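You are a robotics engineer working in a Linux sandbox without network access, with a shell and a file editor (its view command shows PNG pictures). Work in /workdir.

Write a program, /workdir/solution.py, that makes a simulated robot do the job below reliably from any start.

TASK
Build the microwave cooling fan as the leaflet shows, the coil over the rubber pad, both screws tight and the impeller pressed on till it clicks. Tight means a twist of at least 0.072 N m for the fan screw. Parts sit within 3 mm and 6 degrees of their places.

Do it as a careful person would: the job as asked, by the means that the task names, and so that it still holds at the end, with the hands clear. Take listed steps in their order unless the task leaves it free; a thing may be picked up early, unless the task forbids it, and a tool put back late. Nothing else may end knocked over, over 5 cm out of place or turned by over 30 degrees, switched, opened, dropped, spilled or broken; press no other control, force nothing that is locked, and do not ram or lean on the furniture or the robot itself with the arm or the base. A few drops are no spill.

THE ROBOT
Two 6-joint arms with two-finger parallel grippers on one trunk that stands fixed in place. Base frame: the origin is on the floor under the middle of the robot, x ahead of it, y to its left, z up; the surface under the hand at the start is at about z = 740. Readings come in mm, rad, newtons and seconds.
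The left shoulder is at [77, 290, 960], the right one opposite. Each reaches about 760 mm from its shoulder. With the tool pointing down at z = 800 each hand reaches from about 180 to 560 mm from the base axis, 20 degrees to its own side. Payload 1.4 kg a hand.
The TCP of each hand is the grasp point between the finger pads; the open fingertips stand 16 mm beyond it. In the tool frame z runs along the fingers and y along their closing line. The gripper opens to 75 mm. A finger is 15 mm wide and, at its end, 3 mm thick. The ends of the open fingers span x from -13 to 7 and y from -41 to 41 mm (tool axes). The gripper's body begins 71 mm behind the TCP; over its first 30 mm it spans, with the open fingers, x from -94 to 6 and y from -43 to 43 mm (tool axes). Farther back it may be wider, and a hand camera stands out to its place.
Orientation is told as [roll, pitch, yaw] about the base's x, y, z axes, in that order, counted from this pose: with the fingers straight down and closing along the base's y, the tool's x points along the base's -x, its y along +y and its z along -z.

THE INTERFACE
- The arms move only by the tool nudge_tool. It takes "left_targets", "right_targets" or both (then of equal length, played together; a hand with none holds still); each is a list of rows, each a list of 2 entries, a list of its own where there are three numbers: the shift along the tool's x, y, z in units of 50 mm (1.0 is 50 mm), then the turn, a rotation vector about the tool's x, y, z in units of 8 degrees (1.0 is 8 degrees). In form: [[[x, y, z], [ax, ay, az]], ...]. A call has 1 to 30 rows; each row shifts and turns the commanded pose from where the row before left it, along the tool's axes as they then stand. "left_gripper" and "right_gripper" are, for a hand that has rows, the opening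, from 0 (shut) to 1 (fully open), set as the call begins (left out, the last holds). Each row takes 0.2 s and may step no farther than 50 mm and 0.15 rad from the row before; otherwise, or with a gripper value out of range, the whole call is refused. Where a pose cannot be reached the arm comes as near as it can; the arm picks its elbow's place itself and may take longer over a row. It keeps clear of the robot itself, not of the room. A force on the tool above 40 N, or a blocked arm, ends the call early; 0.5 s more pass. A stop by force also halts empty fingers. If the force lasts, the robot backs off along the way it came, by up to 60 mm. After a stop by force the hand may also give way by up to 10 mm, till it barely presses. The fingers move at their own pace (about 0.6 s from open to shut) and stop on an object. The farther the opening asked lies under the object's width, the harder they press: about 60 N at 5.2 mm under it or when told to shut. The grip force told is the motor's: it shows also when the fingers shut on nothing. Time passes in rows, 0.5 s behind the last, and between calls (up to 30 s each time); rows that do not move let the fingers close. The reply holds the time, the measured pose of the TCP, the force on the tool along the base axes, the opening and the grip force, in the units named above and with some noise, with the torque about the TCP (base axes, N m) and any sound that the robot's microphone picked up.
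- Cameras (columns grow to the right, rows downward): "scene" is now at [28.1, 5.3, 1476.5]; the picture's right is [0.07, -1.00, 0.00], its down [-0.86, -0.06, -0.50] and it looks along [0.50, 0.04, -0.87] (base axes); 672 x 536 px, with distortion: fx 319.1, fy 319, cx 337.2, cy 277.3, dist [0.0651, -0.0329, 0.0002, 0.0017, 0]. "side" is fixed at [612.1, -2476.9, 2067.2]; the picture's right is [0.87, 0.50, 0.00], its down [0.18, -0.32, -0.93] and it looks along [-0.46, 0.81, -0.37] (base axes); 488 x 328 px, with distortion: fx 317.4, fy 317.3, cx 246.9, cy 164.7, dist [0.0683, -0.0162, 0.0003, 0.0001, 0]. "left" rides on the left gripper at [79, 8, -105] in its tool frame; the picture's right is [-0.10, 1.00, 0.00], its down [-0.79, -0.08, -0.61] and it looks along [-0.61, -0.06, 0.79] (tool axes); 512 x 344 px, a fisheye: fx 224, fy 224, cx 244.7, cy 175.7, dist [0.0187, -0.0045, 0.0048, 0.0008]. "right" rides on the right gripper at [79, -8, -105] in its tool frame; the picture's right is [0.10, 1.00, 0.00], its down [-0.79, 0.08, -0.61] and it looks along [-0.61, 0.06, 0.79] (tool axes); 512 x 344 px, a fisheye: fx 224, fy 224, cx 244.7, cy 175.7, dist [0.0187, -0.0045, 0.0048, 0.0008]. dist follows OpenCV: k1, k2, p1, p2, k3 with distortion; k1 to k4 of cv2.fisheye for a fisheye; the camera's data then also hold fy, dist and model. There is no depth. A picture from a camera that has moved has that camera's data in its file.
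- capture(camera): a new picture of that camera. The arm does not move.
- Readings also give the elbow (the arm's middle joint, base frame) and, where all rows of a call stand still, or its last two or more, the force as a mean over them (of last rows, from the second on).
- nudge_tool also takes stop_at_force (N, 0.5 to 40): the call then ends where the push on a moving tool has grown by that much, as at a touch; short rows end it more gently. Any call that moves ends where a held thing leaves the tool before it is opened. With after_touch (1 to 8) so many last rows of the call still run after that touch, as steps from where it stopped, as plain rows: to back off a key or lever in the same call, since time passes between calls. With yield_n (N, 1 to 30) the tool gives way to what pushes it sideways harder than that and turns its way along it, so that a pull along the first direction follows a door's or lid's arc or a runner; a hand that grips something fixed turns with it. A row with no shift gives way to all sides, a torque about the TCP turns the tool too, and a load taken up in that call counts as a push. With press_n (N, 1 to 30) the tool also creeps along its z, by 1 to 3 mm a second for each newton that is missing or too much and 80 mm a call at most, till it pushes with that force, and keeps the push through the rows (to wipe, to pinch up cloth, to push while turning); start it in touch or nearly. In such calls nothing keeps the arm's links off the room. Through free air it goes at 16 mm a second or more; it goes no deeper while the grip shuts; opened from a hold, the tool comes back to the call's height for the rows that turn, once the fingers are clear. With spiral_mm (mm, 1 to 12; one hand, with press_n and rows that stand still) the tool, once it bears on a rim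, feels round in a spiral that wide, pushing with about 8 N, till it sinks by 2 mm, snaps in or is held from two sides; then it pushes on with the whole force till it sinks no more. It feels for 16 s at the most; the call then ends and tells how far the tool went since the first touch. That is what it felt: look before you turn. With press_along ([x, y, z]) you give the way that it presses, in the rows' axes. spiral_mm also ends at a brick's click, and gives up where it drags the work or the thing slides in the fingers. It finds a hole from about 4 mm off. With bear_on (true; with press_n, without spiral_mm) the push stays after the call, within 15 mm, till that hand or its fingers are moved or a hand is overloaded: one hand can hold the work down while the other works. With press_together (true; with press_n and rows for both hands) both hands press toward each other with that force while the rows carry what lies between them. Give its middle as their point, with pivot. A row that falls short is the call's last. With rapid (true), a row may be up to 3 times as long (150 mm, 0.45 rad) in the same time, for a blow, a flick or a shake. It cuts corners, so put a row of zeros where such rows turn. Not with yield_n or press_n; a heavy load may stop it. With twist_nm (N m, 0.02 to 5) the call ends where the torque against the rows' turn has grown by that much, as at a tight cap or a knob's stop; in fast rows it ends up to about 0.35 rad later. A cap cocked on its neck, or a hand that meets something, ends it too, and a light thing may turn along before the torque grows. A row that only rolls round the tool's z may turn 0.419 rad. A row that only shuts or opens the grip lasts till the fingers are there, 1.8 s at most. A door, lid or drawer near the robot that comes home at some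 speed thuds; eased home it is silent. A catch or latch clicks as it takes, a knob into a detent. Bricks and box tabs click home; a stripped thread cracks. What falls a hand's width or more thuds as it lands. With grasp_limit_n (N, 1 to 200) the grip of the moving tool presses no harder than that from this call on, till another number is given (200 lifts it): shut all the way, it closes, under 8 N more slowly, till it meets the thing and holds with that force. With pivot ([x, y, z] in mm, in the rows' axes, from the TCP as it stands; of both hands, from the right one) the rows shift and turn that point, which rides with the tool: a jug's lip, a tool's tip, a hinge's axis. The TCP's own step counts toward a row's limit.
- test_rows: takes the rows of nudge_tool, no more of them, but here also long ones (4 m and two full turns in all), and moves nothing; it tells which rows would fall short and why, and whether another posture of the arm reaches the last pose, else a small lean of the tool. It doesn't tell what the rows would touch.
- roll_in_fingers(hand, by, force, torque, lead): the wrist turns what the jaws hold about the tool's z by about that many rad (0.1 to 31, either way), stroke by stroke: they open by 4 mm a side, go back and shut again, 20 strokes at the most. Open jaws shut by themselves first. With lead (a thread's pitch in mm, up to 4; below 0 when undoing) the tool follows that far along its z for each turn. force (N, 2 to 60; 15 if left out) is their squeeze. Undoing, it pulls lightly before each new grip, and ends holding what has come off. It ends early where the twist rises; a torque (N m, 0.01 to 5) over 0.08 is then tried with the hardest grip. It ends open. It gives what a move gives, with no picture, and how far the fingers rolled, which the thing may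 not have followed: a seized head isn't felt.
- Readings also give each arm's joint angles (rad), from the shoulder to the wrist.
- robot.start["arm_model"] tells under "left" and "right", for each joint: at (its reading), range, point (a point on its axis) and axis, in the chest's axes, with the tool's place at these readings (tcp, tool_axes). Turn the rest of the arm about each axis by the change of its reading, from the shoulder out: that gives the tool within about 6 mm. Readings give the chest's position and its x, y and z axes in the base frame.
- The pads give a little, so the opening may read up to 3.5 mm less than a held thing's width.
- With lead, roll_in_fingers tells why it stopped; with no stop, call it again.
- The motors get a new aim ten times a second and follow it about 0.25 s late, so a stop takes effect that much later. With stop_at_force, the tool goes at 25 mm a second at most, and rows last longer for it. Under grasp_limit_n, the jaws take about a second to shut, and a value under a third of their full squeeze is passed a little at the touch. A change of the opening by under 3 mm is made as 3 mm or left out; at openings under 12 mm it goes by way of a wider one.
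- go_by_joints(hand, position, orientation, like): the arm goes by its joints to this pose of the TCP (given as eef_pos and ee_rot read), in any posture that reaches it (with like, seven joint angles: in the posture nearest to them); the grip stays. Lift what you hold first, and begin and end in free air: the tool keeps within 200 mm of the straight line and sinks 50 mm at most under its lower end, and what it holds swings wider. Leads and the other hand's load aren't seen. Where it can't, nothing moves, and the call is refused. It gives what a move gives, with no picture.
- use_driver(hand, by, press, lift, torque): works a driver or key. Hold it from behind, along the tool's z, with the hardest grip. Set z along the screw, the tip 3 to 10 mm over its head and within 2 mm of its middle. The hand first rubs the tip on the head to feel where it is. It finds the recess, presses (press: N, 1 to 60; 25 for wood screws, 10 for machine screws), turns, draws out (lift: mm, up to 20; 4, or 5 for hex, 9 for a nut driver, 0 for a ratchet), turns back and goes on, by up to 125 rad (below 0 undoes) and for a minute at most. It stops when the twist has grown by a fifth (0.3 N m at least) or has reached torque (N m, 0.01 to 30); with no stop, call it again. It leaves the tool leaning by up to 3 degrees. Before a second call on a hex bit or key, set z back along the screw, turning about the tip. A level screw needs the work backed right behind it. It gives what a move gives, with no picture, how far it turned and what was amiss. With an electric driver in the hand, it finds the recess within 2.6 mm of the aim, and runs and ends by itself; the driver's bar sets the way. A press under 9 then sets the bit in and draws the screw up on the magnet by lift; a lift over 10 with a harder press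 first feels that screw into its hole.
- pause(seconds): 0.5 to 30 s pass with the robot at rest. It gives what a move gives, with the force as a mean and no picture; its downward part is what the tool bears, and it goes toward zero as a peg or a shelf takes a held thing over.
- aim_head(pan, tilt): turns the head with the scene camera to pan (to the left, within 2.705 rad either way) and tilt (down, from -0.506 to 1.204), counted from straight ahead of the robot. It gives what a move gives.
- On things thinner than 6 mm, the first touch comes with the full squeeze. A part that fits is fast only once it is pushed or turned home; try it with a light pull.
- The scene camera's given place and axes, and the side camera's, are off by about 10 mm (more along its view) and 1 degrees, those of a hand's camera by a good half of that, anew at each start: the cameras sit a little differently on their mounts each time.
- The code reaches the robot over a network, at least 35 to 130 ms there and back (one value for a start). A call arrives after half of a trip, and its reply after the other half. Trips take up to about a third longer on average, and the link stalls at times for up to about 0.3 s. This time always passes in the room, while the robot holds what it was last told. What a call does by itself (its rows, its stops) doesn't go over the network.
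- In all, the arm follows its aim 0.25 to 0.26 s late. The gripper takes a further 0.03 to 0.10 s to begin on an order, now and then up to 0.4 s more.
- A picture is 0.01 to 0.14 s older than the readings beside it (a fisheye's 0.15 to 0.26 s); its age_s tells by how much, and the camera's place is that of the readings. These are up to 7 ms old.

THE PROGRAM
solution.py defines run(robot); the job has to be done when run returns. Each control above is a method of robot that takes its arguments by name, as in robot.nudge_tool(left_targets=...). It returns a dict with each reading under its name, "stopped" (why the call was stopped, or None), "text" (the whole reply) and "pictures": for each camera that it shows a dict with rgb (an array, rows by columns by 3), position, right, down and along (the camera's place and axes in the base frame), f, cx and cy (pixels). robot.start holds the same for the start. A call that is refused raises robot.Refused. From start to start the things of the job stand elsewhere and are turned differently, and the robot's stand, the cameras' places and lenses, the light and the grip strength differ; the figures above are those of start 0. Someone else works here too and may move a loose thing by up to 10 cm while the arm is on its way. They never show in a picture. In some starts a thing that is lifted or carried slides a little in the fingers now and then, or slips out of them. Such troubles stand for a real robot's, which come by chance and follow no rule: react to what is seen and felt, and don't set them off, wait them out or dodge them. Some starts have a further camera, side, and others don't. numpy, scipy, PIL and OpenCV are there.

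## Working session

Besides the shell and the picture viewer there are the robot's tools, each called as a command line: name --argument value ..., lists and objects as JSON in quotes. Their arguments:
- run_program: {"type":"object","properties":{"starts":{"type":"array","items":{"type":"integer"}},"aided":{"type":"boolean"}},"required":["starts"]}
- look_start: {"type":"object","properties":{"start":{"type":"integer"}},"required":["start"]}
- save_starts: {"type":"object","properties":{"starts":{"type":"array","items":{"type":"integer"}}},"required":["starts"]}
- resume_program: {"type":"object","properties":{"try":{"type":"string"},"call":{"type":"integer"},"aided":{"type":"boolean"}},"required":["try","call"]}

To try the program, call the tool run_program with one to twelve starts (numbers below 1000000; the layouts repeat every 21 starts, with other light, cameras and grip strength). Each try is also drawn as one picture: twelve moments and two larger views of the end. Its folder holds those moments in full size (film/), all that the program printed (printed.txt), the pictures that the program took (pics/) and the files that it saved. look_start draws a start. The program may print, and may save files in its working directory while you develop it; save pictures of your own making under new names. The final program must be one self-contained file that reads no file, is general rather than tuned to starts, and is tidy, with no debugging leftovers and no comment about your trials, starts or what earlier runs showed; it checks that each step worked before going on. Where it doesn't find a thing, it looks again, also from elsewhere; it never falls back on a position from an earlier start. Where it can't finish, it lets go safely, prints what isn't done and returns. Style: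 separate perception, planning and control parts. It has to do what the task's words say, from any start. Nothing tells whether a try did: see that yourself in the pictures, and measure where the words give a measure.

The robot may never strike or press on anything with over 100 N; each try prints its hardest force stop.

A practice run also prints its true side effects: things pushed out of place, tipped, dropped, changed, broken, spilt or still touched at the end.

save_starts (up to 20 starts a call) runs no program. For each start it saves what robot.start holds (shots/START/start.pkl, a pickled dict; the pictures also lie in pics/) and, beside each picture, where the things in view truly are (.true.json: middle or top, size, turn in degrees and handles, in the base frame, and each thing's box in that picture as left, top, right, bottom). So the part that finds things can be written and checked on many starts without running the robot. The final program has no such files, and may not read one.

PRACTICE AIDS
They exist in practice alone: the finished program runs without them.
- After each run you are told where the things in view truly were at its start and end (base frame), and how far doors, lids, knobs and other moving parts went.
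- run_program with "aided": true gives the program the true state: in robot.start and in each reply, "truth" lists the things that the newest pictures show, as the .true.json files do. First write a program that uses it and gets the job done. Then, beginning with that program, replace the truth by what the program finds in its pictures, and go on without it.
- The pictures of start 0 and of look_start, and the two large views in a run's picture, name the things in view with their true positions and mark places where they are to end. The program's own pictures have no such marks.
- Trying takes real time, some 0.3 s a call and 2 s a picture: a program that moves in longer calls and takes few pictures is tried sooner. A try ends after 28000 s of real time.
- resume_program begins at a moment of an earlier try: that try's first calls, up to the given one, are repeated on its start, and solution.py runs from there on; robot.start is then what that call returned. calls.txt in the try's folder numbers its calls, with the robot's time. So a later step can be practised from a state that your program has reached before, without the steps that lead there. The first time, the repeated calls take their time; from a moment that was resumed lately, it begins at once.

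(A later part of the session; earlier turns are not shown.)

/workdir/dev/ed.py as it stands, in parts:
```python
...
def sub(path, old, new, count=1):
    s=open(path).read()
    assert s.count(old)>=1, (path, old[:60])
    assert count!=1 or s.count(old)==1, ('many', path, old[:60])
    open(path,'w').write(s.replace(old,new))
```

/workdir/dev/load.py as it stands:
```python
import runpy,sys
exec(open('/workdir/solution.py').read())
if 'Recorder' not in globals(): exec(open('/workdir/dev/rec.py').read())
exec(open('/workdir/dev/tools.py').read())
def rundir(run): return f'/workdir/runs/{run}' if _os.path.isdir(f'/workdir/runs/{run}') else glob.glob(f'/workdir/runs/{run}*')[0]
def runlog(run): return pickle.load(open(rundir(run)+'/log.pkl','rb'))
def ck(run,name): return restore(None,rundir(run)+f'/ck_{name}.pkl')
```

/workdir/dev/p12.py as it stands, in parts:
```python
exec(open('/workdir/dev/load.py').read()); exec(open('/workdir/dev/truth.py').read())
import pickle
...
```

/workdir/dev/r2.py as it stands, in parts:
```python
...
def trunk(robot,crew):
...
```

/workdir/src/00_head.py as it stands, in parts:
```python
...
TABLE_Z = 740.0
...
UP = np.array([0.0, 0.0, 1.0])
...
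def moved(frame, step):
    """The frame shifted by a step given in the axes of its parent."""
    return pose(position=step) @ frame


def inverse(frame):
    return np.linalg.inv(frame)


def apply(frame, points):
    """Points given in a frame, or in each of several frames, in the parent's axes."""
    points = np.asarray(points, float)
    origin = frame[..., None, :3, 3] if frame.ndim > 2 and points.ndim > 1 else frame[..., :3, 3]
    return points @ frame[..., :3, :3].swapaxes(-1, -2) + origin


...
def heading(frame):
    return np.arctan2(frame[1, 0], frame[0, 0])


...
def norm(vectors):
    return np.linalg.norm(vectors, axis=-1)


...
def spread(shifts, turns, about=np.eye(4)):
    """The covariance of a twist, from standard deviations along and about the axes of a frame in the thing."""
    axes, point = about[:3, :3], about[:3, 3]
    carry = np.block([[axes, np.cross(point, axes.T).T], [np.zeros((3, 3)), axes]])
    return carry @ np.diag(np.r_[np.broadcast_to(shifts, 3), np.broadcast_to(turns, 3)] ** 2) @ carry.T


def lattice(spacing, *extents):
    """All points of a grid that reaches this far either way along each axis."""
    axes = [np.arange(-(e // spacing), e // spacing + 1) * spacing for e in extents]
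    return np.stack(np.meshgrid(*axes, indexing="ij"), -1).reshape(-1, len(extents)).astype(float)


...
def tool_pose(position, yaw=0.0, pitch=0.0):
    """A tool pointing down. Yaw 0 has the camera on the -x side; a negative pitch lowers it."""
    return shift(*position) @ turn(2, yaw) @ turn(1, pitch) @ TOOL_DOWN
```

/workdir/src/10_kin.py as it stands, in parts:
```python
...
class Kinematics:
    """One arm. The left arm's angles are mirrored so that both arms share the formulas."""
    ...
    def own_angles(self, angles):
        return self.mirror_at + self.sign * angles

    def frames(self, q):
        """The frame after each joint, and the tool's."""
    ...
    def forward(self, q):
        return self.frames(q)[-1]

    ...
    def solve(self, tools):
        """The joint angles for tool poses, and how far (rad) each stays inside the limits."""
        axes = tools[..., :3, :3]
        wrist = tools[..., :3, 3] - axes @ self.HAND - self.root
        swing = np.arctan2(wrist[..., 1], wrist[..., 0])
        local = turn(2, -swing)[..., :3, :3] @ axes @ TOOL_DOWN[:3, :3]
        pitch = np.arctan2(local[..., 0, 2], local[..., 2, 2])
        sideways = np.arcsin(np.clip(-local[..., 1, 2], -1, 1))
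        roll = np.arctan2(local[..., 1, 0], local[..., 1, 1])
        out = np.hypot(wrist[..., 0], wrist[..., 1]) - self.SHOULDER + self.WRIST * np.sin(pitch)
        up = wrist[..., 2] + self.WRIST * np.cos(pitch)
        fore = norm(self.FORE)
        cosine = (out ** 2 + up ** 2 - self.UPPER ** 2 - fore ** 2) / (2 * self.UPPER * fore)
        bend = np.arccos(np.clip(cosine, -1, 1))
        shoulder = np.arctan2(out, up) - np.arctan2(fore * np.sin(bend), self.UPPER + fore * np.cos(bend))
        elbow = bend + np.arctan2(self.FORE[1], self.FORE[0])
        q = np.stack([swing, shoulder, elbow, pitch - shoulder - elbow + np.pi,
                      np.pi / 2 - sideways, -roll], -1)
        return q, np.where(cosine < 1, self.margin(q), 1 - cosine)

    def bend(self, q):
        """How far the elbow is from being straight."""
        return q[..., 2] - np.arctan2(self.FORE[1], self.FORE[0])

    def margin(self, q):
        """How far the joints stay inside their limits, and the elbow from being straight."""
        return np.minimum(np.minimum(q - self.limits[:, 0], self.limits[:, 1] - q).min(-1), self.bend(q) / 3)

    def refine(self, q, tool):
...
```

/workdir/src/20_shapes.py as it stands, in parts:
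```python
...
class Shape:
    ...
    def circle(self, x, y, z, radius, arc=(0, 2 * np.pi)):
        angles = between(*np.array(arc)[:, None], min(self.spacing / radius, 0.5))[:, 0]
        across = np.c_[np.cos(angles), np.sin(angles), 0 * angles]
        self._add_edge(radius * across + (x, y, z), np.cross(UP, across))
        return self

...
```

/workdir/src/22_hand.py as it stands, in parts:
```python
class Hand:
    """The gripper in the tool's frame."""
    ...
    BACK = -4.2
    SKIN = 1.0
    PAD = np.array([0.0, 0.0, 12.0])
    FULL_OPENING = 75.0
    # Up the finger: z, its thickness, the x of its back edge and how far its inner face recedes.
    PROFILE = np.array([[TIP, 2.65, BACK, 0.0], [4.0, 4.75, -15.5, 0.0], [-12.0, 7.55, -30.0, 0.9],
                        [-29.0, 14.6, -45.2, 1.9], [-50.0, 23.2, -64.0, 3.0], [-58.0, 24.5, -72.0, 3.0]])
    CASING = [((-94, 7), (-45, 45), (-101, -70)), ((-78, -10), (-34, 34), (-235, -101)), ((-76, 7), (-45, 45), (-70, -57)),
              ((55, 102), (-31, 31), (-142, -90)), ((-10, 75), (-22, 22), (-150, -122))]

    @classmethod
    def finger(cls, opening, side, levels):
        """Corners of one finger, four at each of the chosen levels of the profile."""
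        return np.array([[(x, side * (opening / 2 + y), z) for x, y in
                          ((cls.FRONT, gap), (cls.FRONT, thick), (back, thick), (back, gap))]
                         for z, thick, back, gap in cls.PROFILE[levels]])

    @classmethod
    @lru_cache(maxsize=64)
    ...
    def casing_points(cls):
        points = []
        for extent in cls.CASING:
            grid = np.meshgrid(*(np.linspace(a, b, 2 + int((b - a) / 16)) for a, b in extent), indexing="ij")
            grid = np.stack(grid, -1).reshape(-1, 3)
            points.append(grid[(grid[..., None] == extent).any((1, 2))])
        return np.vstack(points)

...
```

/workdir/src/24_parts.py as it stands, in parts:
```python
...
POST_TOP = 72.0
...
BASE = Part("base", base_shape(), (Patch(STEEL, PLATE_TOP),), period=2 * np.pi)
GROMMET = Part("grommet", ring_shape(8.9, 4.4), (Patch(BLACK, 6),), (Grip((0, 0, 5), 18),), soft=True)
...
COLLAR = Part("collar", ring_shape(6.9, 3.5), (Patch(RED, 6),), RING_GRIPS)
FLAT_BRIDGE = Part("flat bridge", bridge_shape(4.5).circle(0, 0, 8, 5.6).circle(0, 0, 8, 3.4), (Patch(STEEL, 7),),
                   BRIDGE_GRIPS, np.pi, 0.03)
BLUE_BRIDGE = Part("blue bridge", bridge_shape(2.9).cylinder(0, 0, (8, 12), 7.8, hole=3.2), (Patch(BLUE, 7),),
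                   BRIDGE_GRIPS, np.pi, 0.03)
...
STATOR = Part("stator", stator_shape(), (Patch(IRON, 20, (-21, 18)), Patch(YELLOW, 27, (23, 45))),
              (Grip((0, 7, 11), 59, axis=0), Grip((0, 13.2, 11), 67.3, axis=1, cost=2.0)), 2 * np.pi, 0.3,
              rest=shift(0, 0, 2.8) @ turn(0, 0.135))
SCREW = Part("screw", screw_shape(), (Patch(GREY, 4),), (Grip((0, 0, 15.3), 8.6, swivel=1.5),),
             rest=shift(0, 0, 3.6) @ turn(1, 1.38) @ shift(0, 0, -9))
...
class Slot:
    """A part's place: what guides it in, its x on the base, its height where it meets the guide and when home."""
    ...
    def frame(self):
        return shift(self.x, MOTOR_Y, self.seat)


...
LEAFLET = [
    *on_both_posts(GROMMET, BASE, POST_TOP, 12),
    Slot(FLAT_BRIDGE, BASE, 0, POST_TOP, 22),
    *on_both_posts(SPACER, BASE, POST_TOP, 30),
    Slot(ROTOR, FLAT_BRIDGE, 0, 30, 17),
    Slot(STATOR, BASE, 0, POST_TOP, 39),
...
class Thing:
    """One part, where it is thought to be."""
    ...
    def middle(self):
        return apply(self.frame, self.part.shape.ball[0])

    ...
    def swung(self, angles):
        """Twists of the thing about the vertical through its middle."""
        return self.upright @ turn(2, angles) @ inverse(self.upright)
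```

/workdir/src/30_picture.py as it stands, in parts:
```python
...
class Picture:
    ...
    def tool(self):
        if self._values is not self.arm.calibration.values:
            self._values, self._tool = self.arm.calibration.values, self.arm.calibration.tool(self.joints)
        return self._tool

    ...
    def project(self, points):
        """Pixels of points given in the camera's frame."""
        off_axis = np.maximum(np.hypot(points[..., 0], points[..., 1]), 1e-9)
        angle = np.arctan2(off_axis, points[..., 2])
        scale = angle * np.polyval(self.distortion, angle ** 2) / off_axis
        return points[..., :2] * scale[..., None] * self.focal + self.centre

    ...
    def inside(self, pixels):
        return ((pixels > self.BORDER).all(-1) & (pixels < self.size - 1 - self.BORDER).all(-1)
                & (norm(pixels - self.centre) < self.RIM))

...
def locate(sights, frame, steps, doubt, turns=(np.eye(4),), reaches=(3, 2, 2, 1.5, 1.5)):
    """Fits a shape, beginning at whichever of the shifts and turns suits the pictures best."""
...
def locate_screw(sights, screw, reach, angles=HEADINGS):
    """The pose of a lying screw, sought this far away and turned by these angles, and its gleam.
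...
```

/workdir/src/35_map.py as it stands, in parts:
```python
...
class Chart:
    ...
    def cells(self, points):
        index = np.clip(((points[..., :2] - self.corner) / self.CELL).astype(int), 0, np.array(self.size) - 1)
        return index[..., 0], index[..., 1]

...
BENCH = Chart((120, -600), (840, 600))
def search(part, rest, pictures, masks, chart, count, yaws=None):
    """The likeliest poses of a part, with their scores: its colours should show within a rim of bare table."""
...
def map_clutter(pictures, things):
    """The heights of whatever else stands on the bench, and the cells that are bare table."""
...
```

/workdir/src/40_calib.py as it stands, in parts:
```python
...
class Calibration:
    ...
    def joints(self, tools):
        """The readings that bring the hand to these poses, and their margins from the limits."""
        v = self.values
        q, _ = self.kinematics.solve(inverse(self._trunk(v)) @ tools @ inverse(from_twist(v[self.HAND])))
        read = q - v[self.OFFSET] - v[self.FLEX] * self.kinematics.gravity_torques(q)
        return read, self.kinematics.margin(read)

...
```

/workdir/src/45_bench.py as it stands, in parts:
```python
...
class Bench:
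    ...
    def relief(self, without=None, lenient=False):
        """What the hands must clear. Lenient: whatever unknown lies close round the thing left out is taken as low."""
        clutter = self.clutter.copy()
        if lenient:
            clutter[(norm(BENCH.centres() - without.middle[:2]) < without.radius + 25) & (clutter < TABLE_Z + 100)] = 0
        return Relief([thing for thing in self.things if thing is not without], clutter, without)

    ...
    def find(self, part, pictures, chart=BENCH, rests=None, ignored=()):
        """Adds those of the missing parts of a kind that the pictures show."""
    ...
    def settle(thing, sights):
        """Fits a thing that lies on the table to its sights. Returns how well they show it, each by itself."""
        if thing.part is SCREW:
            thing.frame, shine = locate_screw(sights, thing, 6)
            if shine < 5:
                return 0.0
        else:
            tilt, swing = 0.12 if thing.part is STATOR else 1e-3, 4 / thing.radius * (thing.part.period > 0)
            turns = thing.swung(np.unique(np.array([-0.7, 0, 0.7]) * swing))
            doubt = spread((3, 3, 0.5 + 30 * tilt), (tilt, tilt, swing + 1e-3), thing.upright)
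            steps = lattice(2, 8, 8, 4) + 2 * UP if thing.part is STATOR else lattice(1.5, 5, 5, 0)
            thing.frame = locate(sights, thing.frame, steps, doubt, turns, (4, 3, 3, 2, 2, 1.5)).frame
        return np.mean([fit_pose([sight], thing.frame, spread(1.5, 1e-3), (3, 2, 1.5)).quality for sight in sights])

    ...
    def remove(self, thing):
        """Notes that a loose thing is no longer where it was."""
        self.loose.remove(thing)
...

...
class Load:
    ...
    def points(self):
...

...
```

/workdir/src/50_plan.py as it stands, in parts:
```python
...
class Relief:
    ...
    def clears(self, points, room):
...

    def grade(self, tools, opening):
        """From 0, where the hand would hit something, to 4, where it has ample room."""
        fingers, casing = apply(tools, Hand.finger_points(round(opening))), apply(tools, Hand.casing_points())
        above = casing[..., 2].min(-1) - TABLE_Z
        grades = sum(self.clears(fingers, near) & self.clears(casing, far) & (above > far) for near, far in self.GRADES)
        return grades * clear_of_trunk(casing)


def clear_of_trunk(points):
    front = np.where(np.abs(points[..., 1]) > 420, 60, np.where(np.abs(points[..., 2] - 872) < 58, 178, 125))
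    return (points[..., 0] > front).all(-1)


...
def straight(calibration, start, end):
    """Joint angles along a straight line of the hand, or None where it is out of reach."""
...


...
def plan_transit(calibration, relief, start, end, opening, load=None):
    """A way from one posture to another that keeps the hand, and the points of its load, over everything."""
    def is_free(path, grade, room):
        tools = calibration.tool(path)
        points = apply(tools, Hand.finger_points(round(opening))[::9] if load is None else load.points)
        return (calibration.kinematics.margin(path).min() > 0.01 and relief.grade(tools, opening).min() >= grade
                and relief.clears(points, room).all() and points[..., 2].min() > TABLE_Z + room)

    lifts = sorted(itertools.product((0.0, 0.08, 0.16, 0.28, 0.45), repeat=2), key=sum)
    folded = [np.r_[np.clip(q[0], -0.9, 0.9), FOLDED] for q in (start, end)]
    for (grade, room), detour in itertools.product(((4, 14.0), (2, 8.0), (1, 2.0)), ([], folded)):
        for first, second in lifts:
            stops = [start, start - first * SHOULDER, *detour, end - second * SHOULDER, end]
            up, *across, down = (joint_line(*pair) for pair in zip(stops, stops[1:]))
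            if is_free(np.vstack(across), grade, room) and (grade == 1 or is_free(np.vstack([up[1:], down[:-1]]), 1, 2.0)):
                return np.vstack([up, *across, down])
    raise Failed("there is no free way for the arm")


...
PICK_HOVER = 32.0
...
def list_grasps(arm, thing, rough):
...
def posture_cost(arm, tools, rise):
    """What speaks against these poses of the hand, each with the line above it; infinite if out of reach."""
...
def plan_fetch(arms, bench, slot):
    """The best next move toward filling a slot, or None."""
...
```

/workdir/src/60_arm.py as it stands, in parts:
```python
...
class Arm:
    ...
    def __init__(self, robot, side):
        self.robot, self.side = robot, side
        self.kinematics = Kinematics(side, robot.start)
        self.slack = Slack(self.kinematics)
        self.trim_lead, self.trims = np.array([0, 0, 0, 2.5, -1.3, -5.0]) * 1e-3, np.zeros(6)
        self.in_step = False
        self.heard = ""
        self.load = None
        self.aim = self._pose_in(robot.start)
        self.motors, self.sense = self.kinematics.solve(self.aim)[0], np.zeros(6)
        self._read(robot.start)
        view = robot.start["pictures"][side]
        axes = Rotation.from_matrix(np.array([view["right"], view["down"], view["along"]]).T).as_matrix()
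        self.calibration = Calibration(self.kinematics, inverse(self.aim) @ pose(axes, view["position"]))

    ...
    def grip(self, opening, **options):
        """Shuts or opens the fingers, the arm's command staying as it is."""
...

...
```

```bash
cd /workdir && ls runs/*/trunk.pkl; python - <<'EOF'
exec(open('/workdir/dev/load.py').read())
import glob,re
f=glob.glob('runs/*/trunk.pkl')[-1]
for y,yaw,z,pitch,text in pickle.load(open(f,'rb')):
    m=re.search(r'[Rr]ows? (\d+)',text)
    xs=list(range(330,120,-10))
    if not m: print(y,yaw,z,pitch,'ok',text[:40].replace('\n',' ')); continue
    if 'body' not in text: continue
    x=xs[int(m.group(1))-1]; T=tool_pose((x,y,z),yaw,pitch); P=apply(T,Hand.casing_points()); i=P[:,0].argmin()
    print(y,yaw,z,pitch,'x',x,'nearest',P[i].round(),text[:110].replace('\n',' '))
EOF
grep -rh "robot's body" runs/019*/say.txt runs/02*/say.txt | cut -c1-300
```

```text
runs/019_start1/trunk.pkl
-200 -0.9 757 0 x 190 nearest [ 102. -139.  899.] right hand would fall short: row 15, 16, 17, 18, 19, 20, 21 (row 15: the arm would meet the robot's body; shor
-200 -0.9 757 0.4 x 180 nearest [ 119. -173.  880.] right hand would fall short: row 16, 17, 18, 19, 20, 21 (row 16: the arm would meet the robot's body; short by
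-200 -0.9 900 0 ok every row is in reach
-200 0 757 0 x 190 nearest [  88. -231.  899.] right hand would fall short: row 15, 16, 17, 18, 19, 20, 21 (row 15: the arm would meet the robot's body; shor
-200 0 757 0.4 x 150 nearest [  91. -231.  880.] right hand would fall short: row 19, 20, 21 (row 19: the arm would meet the robot's body; short by 7.0 mm and 
-200 0 900 0 ok every row is in reach
-200 0.9 757 0 x 190 nearest [ 102. -261.  899.] right hand would fall short: row 15, 16, 17, 18, 19, 20, 21 (row 15: the arm would meet the robot's body; shor
-200 0.9 757 0.4 x 180 nearest [ 119. -227.  880.] right hand would fall short: row 16, 17, 18, 19, 20, 21 (row 16: the arm would meet the robot's body; short by
-200 0.9 900 0 x 160 nearest [  72. -261. 1042.] right hand would fall short: row 18, 19, 20, 21 (row 18: the arm would meet the robot's body; short by 9.0 mm 
-200 1.8 757 0 x 220 nearest [ 155. -119.  858.] right hand would fall short: row 12, 13, 14, 15, 16, 17, 18, 19, 20, 21 (row 12: the arm would meet the robot'
-200 1.8 757 0.4 x 220 nearest [148. -88. 813.] right hand would fall short: row 12, 13, 14, 15, 16, 17, 18, 19, 20, 21 (row 12: the arm would meet the robot'
-200 1.8 900 0 ok every row is in reach
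-100 -0.9 757 0 x 190 nearest [102. -39. 899.] right hand would fall short: row 15, 16, 17, 18, 19, 20, 21 (row 15: the arm would meet the robot's body; shor
-100 -0.9 757 0.4 x 180 nearest [119. -73. 880.] right hand would fall short: row 16, 17, 18, 19, 20, 21 (row 16: the arm would meet the robot's body; short by
-100 -0.9 900 0 ok every row is in reach
-100 0 757 0 x 160 nearest [  58. -131.  899.] right hand would fall short: row 18, 19, 20, 21 (row 18: the arm would meet the robot's body; short by 11.0 mm
-100 0 757 0.4 x 150 nearest [  91. -131.  880.] right hand would fall short: row 19, 20, 21 (row 19: the arm would meet the robot's body; short by 6.0 mm and 
-100 0 900 0 ok every row is in reach
-100 0.9 757 0 x 190 nearest [ 102. -161.  899.] right hand would fall short: row 15, 16, 17, 18, 19, 20, 21 (row 15: the arm would meet the robot's body; shor
-100 0.9 757 0.4 x 180 nearest [ 119. -127.  880.] right hand would fall short: row 16, 17, 18, 19, 20, 21 (row 16: the arm would meet the robot's body; short by
-100 0.9 900 0 ok every row is in reach
-100 1.8 757 0 x 220 nearest [155. -19. 858.] right hand would fall short: row 12, 13, 14, 15, 16, 17, 18, 19, 20, 21 (row 12: the arm would meet the robot'
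-100 1.8 757 0.4 x 220 nearest [148.  12. 813.] right hand would fall short: row 12, 13, 14, 15, 16, 17, 18, 19, 20, 21 (row 12: the arm would meet the robot'
-100 1.8 900 0 ok every row is in reach
0 -0.9 757 0 x 190 nearest [102.  61. 899.] right hand would fall short: row 15, 16, 17, 18, 19, 20, 21 (row 15: the arm would meet the robot's body; shor
0 -0.9 757 0.4 x 180 nearest [119.  27. 880.] right hand would fall short: row 16, 17, 18, 19, 20, 21 (row 16: the arm would meet the robot's body; short by
0 0 757 0 x 160 nearest [ 58. -31. 899.] right hand would fall short: row 18, 19, 20, 21 (row 18: the arm would meet the robot's body; short by 11.0 mm
0 0 757 0.4 x 150 nearest [ 91. -31. 880.] right hand would fall short: row 19, 20, 21 (row 19: the arm would meet the robot's body; short by 5.0 mm and 
0 0 900 0 ok every row is in reach
0 0.9 757 0 x 190 nearest [102. -61. 899.] right hand would fall short: row 15, 16, 17, 18, 19, 20, 21 (row 15: the arm would meet the robot's body; shor
0 0.9 900 0 ok every row is in reach
0 1.8 757 0 x 220 nearest [155.  81. 858.] right hand would fall short: row 12, 13, 14, 15, 16, 17, 18, 19, 20, 21 (row 12: the arm would meet the robot'
0 1.8 757 0.4 x 220 nearest [148. 112. 813.] right hand would fall short: row 12, 13, 14, 15, 16, 17, 18, 19, 20, 21 (row 12: the arm would meet the robot'
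0 1.8 900 0 ok every row is in reach
80 -0.9 757 0 x 190 nearest [102. 141. 899.] right hand would fall short: row 15, 16, 17, 18, 19, 20, 21 (row 15: the arm would meet the robot's body; shor
80 -0.9 757 0.4 x 180 nearest [119. 107. 880.] right hand would fall short: row 16, 17, 18, 19, 20, 21 (row 16: the arm would meet the robot's body; short by
80 0 757 0 x 160 nearest [ 58.  49. 899.] right hand would fall short: row 18, 19, 20, 21 (row 18: the arm would meet the robot's body; short by 11.0 mm
80 0 900 0 ok every row is in reach
80 0.9 757 0 x 190 nearest [102.  19. 899.] right hand would fall short: row 15, 16, 17, 18, 19, 20, 21 (row 15: the arm would meet the robot's body; shor
80 1.8 757 0 x 220 nearest [155. 161. 858.] right hand would fall short: row 12, 13, 14, 15, 16, 17, 18, 19, 20, 21 (row 12: the arm would meet the robot'
80 1.8 900 0 ok every row is in reach
    >> [314] nudge_tool left hand out of reach, approached as far as the arm can: row 11 (row 11: the arm would meet the robot's body; short by 6.0 mm and 0.035 rad) | stops so far: 1 | stopped in row 12 (left hand): the arm was blocked (arm near the robot's body); the commanded pose is now the meas
FAILED the left arm was stopped: stopped in row 12 (left hand): the arm was blocked (arm near the robot's body); the commanded pose is now the measured one
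    >> [71] nudge_tool left hand out of reach, approached as far as the arm can: row 27 (row 27: the arm would meet the robot's body; short by 4.0 mm and 0.0 rad)
```

View /workdir/start0/pics/000_side.png

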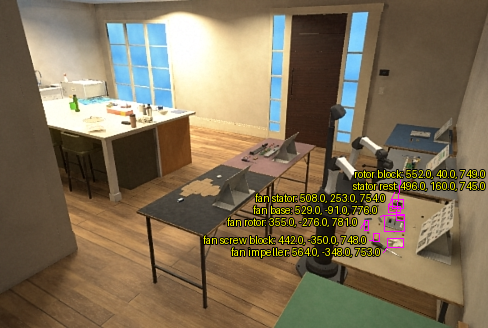

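```bash
cd /workdir && grep -l "robot's body" runs/019*/say.txt runs/02*/say.txt; python - <<'EOF'
exec(open('/workdir/dev/load.py').read())
import glob
for f in glob.glob('runs/019*/log.pkl')+glob.glob('runs/02*/log.pkl'):
    s,l=pickle.load(open(f,'rb'))
    for i,(n,k,r) in enumerate(l):
        if "robot's body" in r['text']:
            K=Kinematics('left',s); q=K.own_angles(np.array(r['left_joint angles'])[K.REAL_JOINTS]); F=K.frames(q); T=F[-1]
            print(f,i,'q',q.round(2),'tcp',T[:3,3].round(),'axes z',T[:3,2].round(2),'x',T[:3,0].round(2)); print(' joints',[x[:3,3].round().tolist() for x in F[2:6]])
            for ext in Hand.CASING:
                P=apply(T,list(itertools.product(*ext))); print('  ',ext,P[np.argsort(P[:,0])[:2]].round().tolist())
c=ck('021_start5','end'); sl=Slot(BLUE_BRIDGE,BASE,0,POST_TOP+1.2,68); t=plan_fetch(c.arms,c.bench,sl); g=t.grasp; arm=g.arm
print(arm.side,g.tool.round(2),t.relay)
for h in (0,32,60,100):
    P=apply(moved(g.tool,h*UP),Hand.casing_points()); print(h,P[P[:,0].argmin()].round(),clear_of_trunk(P))
EOF
```

```text
runs/019_start5/say.txt
runs/020_start5/say.txt
runs/019_start5/log.pkl 313 q [-1.12  0.91  1.21  1.02  1.73  1.52] tcp [ 280. -113.  801.] axes z [-0.14 -0.08 -0.99] x [ 0.86  0.48 -0.16]
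 joints [[160.0, 95.0, 1122.0], [265.0, -121.0, 1047.0], [266.0, -122.0, 973.0], [266.0, -122.0, 973.0]]
   ((-94, 7), (-45, 45), (-101, -70)) [[187.0, -114.0, 886.0], [191.0, -111.0, 916.0]]
   ((-78, -10), (-34, 34), (-235, -101)) [[211.0, -113.0, 914.0], [230.0, -103.0, 1046.0]]
   ((-76, 7), (-45, 45), (-70, -57)) [[201.0, -106.0, 870.0], [202.0, -105.0, 883.0]]
   ((55, 102), (-31, 31), (-142, -90)) [[325.0, -53.0, 881.0], [332.0, -49.0, 933.0]]
   ((-10, 75), (-22, 22), (-150, -122)) [[278.0, -90.0, 924.0], [282.0, -87.0, 951.0]]
runs/020_start5/log.pkl 70 q [-1.21  0.88  1.23  0.96  1.7   1.57] tcp [ 250. -146.  813.] axes z [-0.09 -0.12 -0.99] x [ 0.93  0.34 -0.13]
 joints [[138.0, 91.0, 1129.0], [223.0, -135.0, 1057.0], [225.0, -141.0, 983.0], [225.0, -141.0, 983.0]]
   ((-94, 7), (-45, 45), (-101, -70)) [[153.0, -127.0, 891.0], [156.0, -123.0, 921.0]]
   ((-78, -10), (-34, 34), (-235, -101)) [[175.0, -128.0, 920.0], [188.0, -112.0, 1053.0]]
   ((-76, 7), (-45, 45), (-70, -57)) [[169.0, -123.0, 876.0], [170.0, -121.0, 888.0]]
   ((55, 102), (-31, 31), (-142, -90)) [[299.0, -88.0, 892.0], [304.0, -81.0, 944.0]]
   ((-10, 75), (-22, 22), (-150, -122)) [[245.0, -114.0, 933.0], [247.0, -111.0, 961.0]]
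right [[   0.4    -0.92    0.04  261.3 ]
 [  -0.91   -0.4    -0.09 -124.19]
 [   0.1     0.     -1.    757.34]
 [   0.      0.      0.      1.  ]] False
0 [179. -47. 848.] True
32 [179. -47. 880.] True
60 [179. -47. 908.] True
100 [179. -47. 948.] True
```

```bash
cd /workdir && grep -H -i "slipped\|left the tool\|thud\|GONE" runs/01[6-9]*/say.txt runs/02[01]*/say.txt | cut -c1-200; grep -H FAILED runs/01[6-9]*/say.txt runs/020*/say.txt | cut -c1-160; cat dev/st.py dev/fake.py | head -90
```

```text
runs/019_start1/say.txt:  GONE
runs/019_start1/say.txt:  GONE
runs/019_start1/say.txt:  GONE
runs/019_start1/say.txt:  GONE
runs/019_start1/say.txt:  GONE
runs/019_start1/say.txt:  GONE
runs/019_start1/say.txt:  GONE
runs/019_start1/say.txt:  GONE
runs/019_start3/say.txt:  GONE
runs/019_start3/say.txt:  GONE
runs/019_start5/say.txt:  GONE
runs/019_start5/say.txt:  GONE
runs/019_start9/say.txt:  GONE
runs/020_start7/say.txt:    >> [176] nudge_tool stopped in row 4 (right hand): the held thing left the tool; the commanded pose is now the measured one
runs/020_start7/say.txt:FAILED the right arm was stopped: stopped in row 4 (right hand): the held thing left the tool; the commanded pose is now the measured one
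runs/021_start1/say.txt:  GONE
runs/021_start1/say.txt:  GONE
runs/021_start1/say.txt:    >> [269] nudge_tool stopped in row 9 (right hand): the held thing left the tool; the commanded pose is now the measured one
runs/021_start1/say.txt:FAILED the right arm was stopped: stopped in row 9 (right hand): the held thing left the tool; the commanded pose is now the measured one
runs/021_start10/say.txt:  GONE
runs/021_start7/say.txt:  GONE
runs/021_start7/say.txt:    >> [171] nudge_tool stopped in row 4 (right hand): the held thing left the tool; the commanded pose is now the measured one
runs/021_start7/say.txt:FAILED the right arm was stopped: stopped in row 4 (right hand): the held thing left the tool; the commanded pose is now the measured one
runs/018_start1/say.txt:FAILED the right arm was stopped: out of reach
runs/018_start5/say.txt:FAILED the rotor does not go onto the flat bridge
runs/019_start1/say.txt:FAILED the flat bridge could not be taken up
runs/019_start13/say.txt:FAILED no flat bridge lies within reach
runs/019_start3/say.txt:FAILED the rotor does not go onto the flat bridge
runs/019_start5/say.txt:FAILED the left arm was stopped: stopped in row 12 (left hand): the arm was blocked (arm near the robot's body); the commanded pose is n
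runs/019_start8/say.txt:FAILED the base is not where it was
runs/019_start9/say.txt:FAILED the fingers did not get hold of the screw
runs/020_start3/say.txt:FAILED the right arm was stopped: out of reach
runs/020_start5/say.txt:FAILED the left arm was stopped: out of reach
runs/020_start7/say.txt:FAILED the right arm was stopped: stopped in row 4 (right hand): the held thing left the tool; the commanded pose is now the measured on
runs/020_start8/say.txt:FAILED the right arm cannot reach along that line
runs/020_start9/say.txt:FAILED the blue bridge does not go onto the base
import sys,re,glob
for f in sorted(glob.glob(f'/workdir/runs/{sys.argv[1]}*/say.txt')):
    out=[]; last=''
    for l in open(f):
        n=lambda s:[float(x) for x in re.findall(r'-?\d+\.?\d*',s)]
        if ' PLAN ' in l:
            m=re.search(r'PLAN (.*?) (left|right) (relay)?.*tilt (\S+) (\S+) J6 (\S+)',l); out.append('\n  %s %s%s t%s/%s j%s:'%(m[1][:6],m[2][0],' RELAY' if m[3] else '',m[4],m[5],m[6]))
        elif 'contact above' in l: out.append('c%.1f'%n(l)[-1])
        elif 'trim miss' in l: v=n(l); out.append('| m%.1f d%.1f'%(v[1],v[2])); last='dip' if v[2]<3.5 else ''
        elif 'rub depth' in l: out.append('r%.1f'%n(l)[1])
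        elif 'look: off' in l and last=='dip': out.append('L%.1f'%-n(l)[3]); last=''
        elif '] seat' in l: out.append('s%.1f'%n(l)[3])
        elif 'GONE' in l or 'FAILED' in l: out.append(l.strip()[:70])
    print(f.split('/')[3],*out)
"""smoke test: kinematic robot without physics; perception runs on stale pictures and its results are overridden"""
exec(open('/workdir/dev/load.py').read())
import copy
START=pickle.load(open('/workdir/shots/1/start.pkl','rb'))
class Fake:
    class Refused(Exception): pass
    def __init__(s): s.start=START; s.state={k:v for k,v in START.items() if k!='pictures'}; s.aim={}; s.q={}; s.arms={}; s.t=0; s.width=0; s.n=0; s.truth=[]
    def put(s,h,aim):
        a=s.arms[h]; k=a.kinematics; c,m=k.solve(aim)
        if m<-.02: print('  fake: margin',m,c)
        q=s.q.get(h,a.motors); f=a.slack.friction(q); mid=c-a.slack.lead(q); q=np.clip(q,mid-f,mid+f); low=Hand.lowest(a.calibration.tool(q-Arm.WIND_UP*np.clip(c-q+.02*SHOULDER,-.08,.08)),20)-TABLE_Z; q=q-SHOULDER*min(low,0)/k.jacobian(q)[2,1]; s.q[h]=q; s.aim[h]=aim; T=k.forward(q)
        J=np.zeros(7); J[k.REAL_JOINTS]=k.sign*(q-k.mirror_at)
        s.state.update({h+'_eef_pos':T[:3,3].tolist(),h+'_ee_rot':Rotation.from_matrix((T@TOOL_DOWN)[:3,:3]).as_euler('xyz').tolist(),h+'_joint angles':J.tolist()})
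    def reply(s): s.n+=1; return dict(s.state,t=s.t,stopped=None,text='')
    def nudge_tool(s,**k):
        for h in SIDES:
            rows=k.get(h+'_targets',[]); assert len(rows)<=30
            for d,r in rows:
                assert norm(np.array(d))<=1+2*k.get('rapid',0) and norm(np.array(r))*np.radians(8)<=.15+.3*k.get('rapid',0)
                s.put(h,s.aim.get(h,s.arms[h].aim)@from_twist(np.r_[np.array(d)*50,np.array(r)*np.radians(8)])); s.t+=.2
            if h+'_gripper' in k: s.state[h+'_gripper_width']=max(75*k[h+'_gripper'],s.width)
        s.t+=.6; return s.reply()
    def go_by_joints(s,hand,position,orientation): s.put(hand,pose(Rotation.from_euler('xyz',orientation).as_matrix(),position)@TOOL_DOWN); return s.reply()
    def capture(s,camera): s.n+=1; s.t+=.2; return dict(pictures=START['pictures'],text='',stopped=None)
def stub(cls,name,result):
    real=getattr(cls,name)
    def f(self,*a,**k): r=result(self,*a,**k); real(self,*a,**k); return r() if callable(r) else r
    setattr(cls,name,f)
def keep(o,attr):
    v=getattr(o,attr).copy()
    def back(): setattr(o,attr,v); return v
    return back
def fake_crew(layout):
    Fitting.PRESS=5.5
    robot=Fake(); crew=Crew(robot); arms,b,T=ck(f'016_start{layout}','bench'); A,P,_=ck(f'016_start{layout}','survey')
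    for a in crew.arms: robot.arms[a.side]=a; a.calibration.values=arms[a.side].calibration.values; a.calibration.table_tint=arms[a.side].calibration.table_tint; robot.aim[a.side]=a.aim
    for p in P: p.arm=robot.arms[p.arm.side]; p._values=None
    crew.bench=b; crew.pictures=P
    def rs(s,thing,p,reach): return thing.frame
    global pick; real=pick
    def pick(crew,g): robot.width=g.grip.width-1.5; return real(crew,g)
    stub(Bench,'resight',rs); stub(Bench,'sight_base',lambda s,*a:keep(s.base,'frame')); stub(Load,'settle_screw',lambda s,p:keep(s,'in_hand')); stub(Load,'resight',lambda s,p:keep(s,'in_hand')); stub(Bench,'sight_built',lambda s,p,b,t,*a:(lambda k:lambda:(k(),(Fit(t.frame,0,1,99),1))[1])(keep(t,'frame')))
    stub(Bench,'sight_screw',lambda s,p,b,t:keep(t,'frame'))
    for a in crew.arms: a.resynchronise(); a.follow(joint_line(a.joints,crew.posture(a,*crew.WAITING)))
    return robot,crew
if __name__=='__main__':
    _os.makedirs('/tmp/fake',exist_ok=True); _os.chdir('/tmp/fake'); say=print if len(sys.argv)>3 else lambda *a:None
    robot,crew=fake_crew(int(sys.argv[1])); robot.truth=[dict(name='fan screw',centre=(0,0,812),yaw=0,tilt=0)]
    for slot in LEAFLET[:int(sys.argv[2])]:
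        try:
            fill(crew,slot)
            if slot.part is SCREW: robot.width=7; Screwing(crew,crew.bench.built[-1]).run()
        except Failed as e: print('FAILED',e); break
        print(slot.part.name,'t %.0f calls %d cpu %.0f'%(robot.t,robot.n,time.process_time()))
```

```bash
cd /workdir && python - <<'EOF'
import pickle,glob,numpy as np
for f in sorted(glob.glob('runs/01[6-9]*/log.pkl')+glob.glob('runs/02[01]*/log.pkl')):
    s,l=pickle.load(open(f,'rb')); known={}; ev=[]; closed=False
    N={'rubber grommet':2,'brass spacer':4,'fan screw':2}
    for i,(n,k,r) in enumerate([(0,0,s)]+l):
        for t in r.get('truth') or []:
            L=known.setdefault(t['name'],[]); c=np.array(t['centre'])
            if c[2]<790 and all(np.linalg.norm(c-o[0])>5 for o in L):
                B=known.get('fan base',[(c*0,0)])
                nearbase=B and np.linalg.norm(c[:2]-B[-1][0][:2])<45 and t['name']!='fan base'
                if not nearbase and (not L or abs(c[2]-L[0][0][2])<3):
                    if len(L)>=N.get(t['name'],1): ev.append('%d:%s %s from %s'%(i,t['name'],c[:2],min((o[0] for o in L),key=lambda o:np.linalg.norm(o-c))[:2]))
                    L.append((c,i))
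    print(f[5:-8],len(l),'; '.join(ev)[:420])
EOF
```

```text
018_start1 110 
018_start5 295 
019_start1 170 
019_start13 114 
019_start3 318 
019_start5 314 
019_start8 429 272:fan stator [372.  40.] from [447. 247.]; 381:blue bearing bridge [373.  28.] from [650.  -6.]
019_start9 414 237:fan stator [420. 177.] from [412. 355.]; 391:fan screw [342.   2.] from [588.  49.]
020_start1 413 110:fan screw [257.  48.] from [ 369. -134.]
020_start3 261 133:fan screw [392.  -1.] from [ 326. -118.]
020_start5 71 
020_start7 176 113:fan screw [352.   1.] from [ 470. -247.]
020_start8 79 
020_start9 139 
021_start1 269 166:fan screw [264.  52.] from [ 369. -134.]; 181:brass spacer [367. 114.] from [370. 108.]
021_start10 124 
021_start3 143 
021_start4 54 
021_start5 68 
021_start7 171 117:fan screw [307. -99.] from [ 470. -247.]; 126:fan screw [ 310. -103.] from [307. -99.]
```

```bash
cd /workdir && cat dev/ed.py dev/g1.py && python - <<'EOF'
exec(open('dev/ed.py').read())
import re
sub('src/10_kin.py','''        """The joint angles for tool poses, and how far (rad) each stays inside the limits."""''','''        """The joint angles for tool poses; the elbow is straight where they are out of reach."""''')
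sub('src/10_kin.py','''        q = np.stack([swing, shoulder, elbow, pitch - shoulder - elbow + np.pi,
                      np.pi / 2 - sideways, -roll], -1)
        return q, np.where(cosine < 1, self.margin(q), 1 - cosine)
''','''        return np.stack([swing, shoulder, elbow, pitch - shoulder - elbow + np.pi, np.pi / 2 - sideways, -roll], -1)
''')
sub('src/10_kin.py','''        """How far the joints stay inside their limits, and the elbow from being straight."""
        return np.minimum(np.minimum(q - self.limits[:, 0], self.limits[:, 1] - q).min(-1), self.bend(q) / 3)
''','''        """How far (rad) the joints stay inside their limits, the elbow from being straight and the hand from the trunk."""
        x, y, z = np.moveaxis(apply(self.forward(q), Hand.CORNERS), -1, 0)
        trunk = (x - np.where(np.abs(y) > 420, 50, np.where(z < 955, 152, 112))).min(-1) / 400
        return np.minimum.reduce([np.minimum(q - self.limits[:, 0], self.limits[:, 1] - q).min(-1), self.bend(q) / 3, trunk])
''')
sub('src/22_hand.py','''((-10, 75), (-22, 22), (-150, -122))]
''','''((-10, 75), (-22, 22), (-150, -122))]
    CORNERS = np.array([corner for extent in CASING for corner in itertools.product(*extent)], float)
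''')
sub('src/40_calib.py','''        q, _ = self.kinematics.solve(''','''        q = self.kinematics.solve(''')
sub('src/40_calib.py','''        return read, self.kinematics.margin(read)''','''        return read, np.where(self.kinematics.bend(q) > 1e-6, self.kinematics.margin(read), -1.0)''')
sub('src/50_plan.py','''        grades = sum(self.clears(fingers, near) & self.clears(casing, far) & (above > far) for near, far in self.GRADES)
        return grades * clear_of_trunk(casing)


def clear_of_trunk(points):
    front = np.where(np.abs(points[..., 1]) > 420, 60, np.where(np.abs(points[..., 2] - 872) < 58, 178, 125))
    return (points[..., 0] > front).all(-1)
''','''        return sum(self.clears(fingers, near) & self.clears(casing, far) & (above > far) for near, far in self.GRADES)
''')
sub('src/50_plan.py','''        return (calibration.kinematics.margin(path).min() > 0.01 and''','''        return (calibration.kinematics.margin(path).min() > least_margin and''')
sub('src/50_plan.py','''    lifts = sorted(itertools.product(''','''    least_margin = min(0.015, *calibration.kinematics.margin(np.array([start, end]))) - 0.008
    lifts = sorted(itertools.product(''')
s=open('src/60_arm.py').read(); s=s.replace('solve(self.aim)[0]','solve(self.aim)'); open('src/60_arm.py','w').write(s)
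sub('dev/fake.py','''c,m=k.solve(aim)
        if m<-.02: print('  fake: margin',m,c)''','''c=k.solve(aim); m=k.margin(c)
        if m<-.0: print('  fake: margin',m,c)''')
sub('src/45_bench.py','''            thing.frame, shine = locate_screw(sights, thing, 6)
            if shine < 5:
                return 0.0
        else:
            tilt, swing = 0.12 if thing.part is STATOR else 1e-3, 4 / thing.radius * (thing.part.period > 0)
            turns = thing.swung(np.unique(np.array([-0.7, 0, 0.7]) * swing))
            doubt = spread((3, 3, 0.5 + 30 * tilt), (tilt, tilt, swing + 1e-3), thing.upright)
            steps = lattice(2, 8, 8, 4) + 2 * UP if thing.part is STATOR else lattice(1.5, 5, 5, 0)
            thing.frame = locate(sights, thing.frame, steps, doubt, turns, (4, 3, 3, 2, 2, 1.5)).frame
''','''            shines = sorted(locate_screw([sight], thing, 5)[1] for sight in sights)
            thing.frame = locate_screw(sights, thing, 6)[0]
            return 0.38 + 0.02 * min(shines[-2:][0] + 5, 0)
        tilt, swing = 0.12 if thing.part is STATOR else 1e-3, 4 / thing.radius * (thing.part.period > 0)
        turns = thing.swung(np.unique(np.array([-0.7, 0, 0.7]) * swing))
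        doubt = spread((3, 3, 0.5 + 30 * tilt), (tilt, tilt, swing + 1e-3), thing.upright)
        steps = lattice(2, 8, 8, 4) + 2 * UP if thing.part is STATOR else lattice(1.5, 5, 5, 0)
        thing.frame = locate(sights, thing.frame, steps, doubt, turns, (4, 3, 3, 2, 2, 1.5)).frame
''')
EOF
grep -n "solve(" src/*.py | grep -v linalg | cut -c1-150; ./build.sh dev/rec.py; ls runs | grep ^016; timeout 500 python dev/g1.py 2>&1 | cut -c1-330
```

```text
import re
def sub(path, old, new, count=1):
    s=open(path).read()
    assert s.count(old)>=1, (path, old[:60])
    assert count!=1 or s.count(old)==1, ('many', path, old[:60])
    open(path,'w').write(s.replace(old,new))
exec(open('/workdir/dev/p7.py').read().split("if __name__")[0])
def tilt(T): return np.arccos(-T[2,2])*np.sign(T[2,0]+1e-9)
for k in map(int,sys.argv[1:]):
    arms,b,T=ck(f'016_start{k}','bench'); t0=time.process_time(); print('LAYOUT',k,b.base.frame[:2,3],'%.2f'%heading(b.base.frame))
    for slot in LEAFLET:
        for _ in range(3):
            tr=plan_fetch(list(arms.values()),b,slot)
            if not tr: print('  %-12s NONE'%slot.part.name,[t.middle for t in b.loose if t.part is slot.part]); break
            g=tr.grasp; tool=tr.goal@inverse(g.in_hand); q=g.arm.calibration.joints(tool)[0]
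            if tr.relay or tr.cost>1.7: print('  %-12s %s %s cost %.1f (pick %.1f open %d askew %.2f) tilt pick %.2f place %.2f J6 %.1f grip %d'%(slot.part.name,g.arm.side[0],'RELAY' if tr.relay else '',tr.cost,g.cost,g.opening,g.askew,tilt(g.tool),tilt(tool),q[5],g.grip.width),tr.goal[:2,3])
            b.remove(g.thing)
            if not tr.relay: break
            b.loose.append(Thing(slot.part,tr.goal))
        b.built.append(Thing(slot.part,slot.frame))
    print('  cpu %.1f'%(time.process_time()-t0))
src/10_kin.py:50:    def solve(self, tools):
src/40_calib.py:32:        q = self.kinematics.solve(inverse(self._trunk(v)) @ tools @ inverse(from_twist(v[self.HAND])))
src/60_arm.py:64:        self.motors, self.sense = self.kinematics.solve(self.aim), np.zeros(6)
src/60_arm.py:86:        strain = np.clip(self.kinematics.solve(self.aim) - motors, -0.08, 0.08)
src/60_arm.py:200:        self.command([self.kinematics.solve(self.aim)], opening, **options)
src/60_arm.py:283:        pressing = self.kinematics.solve(self.aim)
src/60_arm.py:290:        q, start = self.joints, self.kinematics.solve(self.aim)
src/60_arm.py:297:        self.command(np.linspace(self.kinematics.solve(self.aim), self.joints + self.slack.lead(self.joints), rows + 1)[1:])
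016_start0
016_start1
016_start10
016_start2
016_start3
016_start4
016_start5
016_start6
016_start7
016_start8
016_start9
```

```bash
cd /workdir && cat > dev/g1.py <<'EOF'
exec(open('/workdir/dev/load.py').read())
def tilt(T): return np.arccos(-T[2,2])*np.sign(T[2,0]+1e-9)
def get(k):
    if '_' in k: c=ck(k,'0'); arms,b,P=c.arms,c.bench,c.pictures
    else:
        arms,b,T=ck(f'016_start{k}','bench'); A,P,_=ck(f'016_start{k}','survey')
        for p in P: p.arm=arms[p.arm.side]; p._values=None
        arms=list(arms.values())
    for a in arms: a.mishaps=[]
    b.loose=[t for t in b.loose if t.part is not SCREW]; b.find(SCREW,P); b.clutter,b.bare=map_clutter(P,b.things)
    return arms,b,P
if __name__=='__main__':
  for k in sys.argv[1:]:
    arms,b,P=get(k); t0=time.process_time(); print('LAYOUT',k,b.base.frame[:2,3],'%.2f'%heading(b.base.frame))
    for slot in LEAFLET:
        for _ in range(3):
            tr=plan_fetch(arms,b,slot)
            if not tr: print('  %-12s NONE'%slot.part.name,[t.middle for t in b.loose if t.part is slot.part]); break
            g=tr.grasp; tool=tr.goal@inverse(g.in_hand); q=g.arm.calibration.joints(tool)[0]
            if tr.relay or tr.cost>2.2: print('  %-12s %s %s cost %.1f (pick %.1f open %d askew %.2f bend %.2f) tilt pick %.2f place %.2f J6 %.1f grip %d'%(slot.part.name,g.arm.side[0],'RELAY' if tr.relay else '',tr.cost,g.cost,g.opening,g.askew,g.arm.kinematics.bend(g.arm.calibration.joints(g.tool)[0]),tilt(g.tool),tilt(tool),q[5],g.grip.width),g.thing.middle[:2].round(),tr.goal[:2,3].round())
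            b.remove(g.thing)
            if not tr.relay: break
            b.loose.append(Thing(slot.part,tr.goal))
        b.built.append(Thing(slot.part,slot.frame))
    print('  cpu %.1f'%(time.process_time()-t0))
EOF
(timeout 550 python dev/g1.py 0 6 > /tmp/a.txt 2>&1 & timeout 550 python dev/g1.py 10 019_start13 021_start5 > /tmp/b.txt 2>&1; wait); cat /tmp/a.txt /tmp/b.txt | cut -c1-200
```

```text
LAYOUT 0 [537.87 -89.96] 1.54
  grommet      l  cost 3.1 (pick 1.7 open 40 askew -0.00 bend 0.35) tilt pick -0.76 place -0.76 J6 -0.6 grip 18 [711. 142.] [541. -68.]
  screw        r RELAY cost 2.3 (pick 0.2 open 30 askew 0.00 bend 0.91) tilt pick -0.20 place -0.20 J6 -1.3 grip 8 [ 545. -200.] [335.   6.]
  screw        NONE [array([672.86, -52.39, 743.58])]
  cpu 5.9
LAYOUT 6 [522.02  28.56] -0.45
  stator       l RELAY cost 2.5 (pick 0.1 open 75 askew -0.00 bend 0.92) tilt pick 0.01 place -0.05 J6 0.9 grip 59 [488. 420.] [385. 114.]
  spacer       l  cost 2.5 (pick 1.0 open 36 askew -0.00 bend 0.63) tilt pick -0.70 place -0.70 J6 -0.1 grip 14 [698. 323.] [541.  16.]
  blue bridge  r  cost 2.4 (pick 0.6 open 40 askew -0.00 bend 1.35) tilt pick -0.70 place -0.70 J6 1.0 grip 18 [ 569. -106.] [521.  26.]
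  screw        l RELAY cost 2.5 (pick 0.1 open 30 askew 0.00 bend 1.24) tilt pick -0.10 place -0.10 J6 0.4 grip 8 [392.  32.] [345.  -7.]
  collar       NONE [array([691.37,  45.81, 744.71])]
  cpu 8.4
LAYOUT 10 [475.83 -31.57] -1.61
  grommet      NONE [array([734.85, 177.26, 744.81])]
  stator       l RELAY cost 2.7 (pick 0.7 open 75 askew -0.00 bend 1.16) tilt pick -0.51 place -0.56 J6 0.8 grip 59 [571. 291.] [355.  -2.]
  screw        l RELAY cost 2.3 (pick 0.3 open 30 askew 0.00 bend 0.64) tilt pick 0.00 place 0.00 J6 1.2 grip 8 [ 321. -102.] [399.  87.]
  screw        l RELAY cost 2.4 (pick 0.3 open 30 askew 0.00 bend 0.64) tilt pick -0.30 place -0.30 J6 0.5 grip 8 [544.  89.] [345.   7.]
  cpu 8.8
LAYOUT 019_start13 [446.16 116.43] 2.60
  flat bridge  l RELAY cost 4.6 (pick 4.3 open 50 askew 0.50 bend 0.54) tilt pick -0.70 place -0.70 J6 1.2 grip 18 [630. 124.] [321.  51.]
  screw        r RELAY cost 2.4 (pick 0.2 open 30 askew 0.00 bend 1.73) tilt pick -0.10 place -0.10 J6 0.1 grip 8 [ 353. -122.] [450. -33.]
  screw        r RELAY cost 2.7 (pick 0.5 open 30 askew 0.00 bend 0.69) tilt pick -0.60 place -0.60 J6 -1.7 grip 8 [ 648. -193.] [333.   5.]
  cpu 10.0
LAYOUT 021_start5 [367.96 -45.05] 0.92
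  screw        l RELAY cost 2.4 (pick 0.2 open 30 askew 0.00 bend 1.59) tilt pick 0.00 place 0.00 J6 -1.4 grip 8 [312.  79.] [375.  90.]
  screw        r RELAY cost 2.9 (pick 0.7 open 30 askew 0.00 bend 1.87) tilt pick 0.10 place 0.10 J6 -0.4 grip 8 [217. -86.] [285.  19.]
  cpu 5.0
```

```bash
cd /workdir && cat > dev/g4.py <<'EOF'
exec(open('/workdir/dev/g1.py').read().split("if __name__")[0])
ims=[]
for k,part in (('0',SCREW),('6',COLLAR),('10',GROMMET),('019_start13',FLAT_BRIDGE)):
    arms,b,P=get(k); th=max((t for t in b.loose if t.part is part),key=lambda t:t.middle[0]); R=b.relief(th)
    for arm in arms:
        G=list_grasps(arm,th,True); T=np.array([g.tool for g in G]); c,q=posture_cost(arm,T,PICK_HOVER); c0,_=posture_cost(arm,T,0); ok=np.isfinite(c)
        print(k,arm.side,len(G),'reach',np.isfinite(c0).sum(),ok.sum(),'grades',np.bincount(R.grade(moved(T[ok],2*UP),th.part.grips[0].width+10).astype(int)) if ok.any() else '')
    h=np.clip((R.heights-TABLE_Z)*3+60*(R.heights>0),0,255).astype(np.uint8); im=cv2.cvtColor(h,cv2.COLOR_GRAY2BGR); i,j=BENCH.cells(th.middle); cv2.circle(im,(int(j),int(i)),5,(0,0,255),1)
    sub_=im[max(i-110,0):i+60,j-100:j+100]; sub_=cv2.copyMakeBorder(sub_,0,170-len(sub_),0,2,0,value=(255,0,0))
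    p=max(P,key=lambda p:(lambda c:(p.inside(p.project(c))and c[2]>0)/norm(c))(apply(inverse(p.camera),th.middle))); x,y=p.project(apply(inverse(p.camera),th.middle)).astype(int)
    v=np.ascontiguousarray(p.rgb[...,::-1]); cv2.circle(v,(int(x),int(y)),12,(0,0,255),1); v=cv2.resize(v[::-1,::-1],(404,272))
    ims.append(np.vstack([cv2.resize(sub_[::-1,::-1],None,fx=2,fy=2,interpolation=0),v]))
cv2.imwrite('/tmp/v.png',np.hstack(ims))
EOF
rm -f /tmp/v.png; timeout 550 python dev/g4.py
```

```text
0 left 442 reach 0 0 grades 
0 right 442 reach 12 10 grades [10]
6 left 408 reach 2 2 grades [2]
6 right 408 reach 0 0 grades 
10 left 408 reach 0 0 grades 
10 right 408 reach 0 0 grades 
019_start13 left 204 reach 9 9 grades [8 1]
019_start13 right 204 reach 0 0 grades 
```

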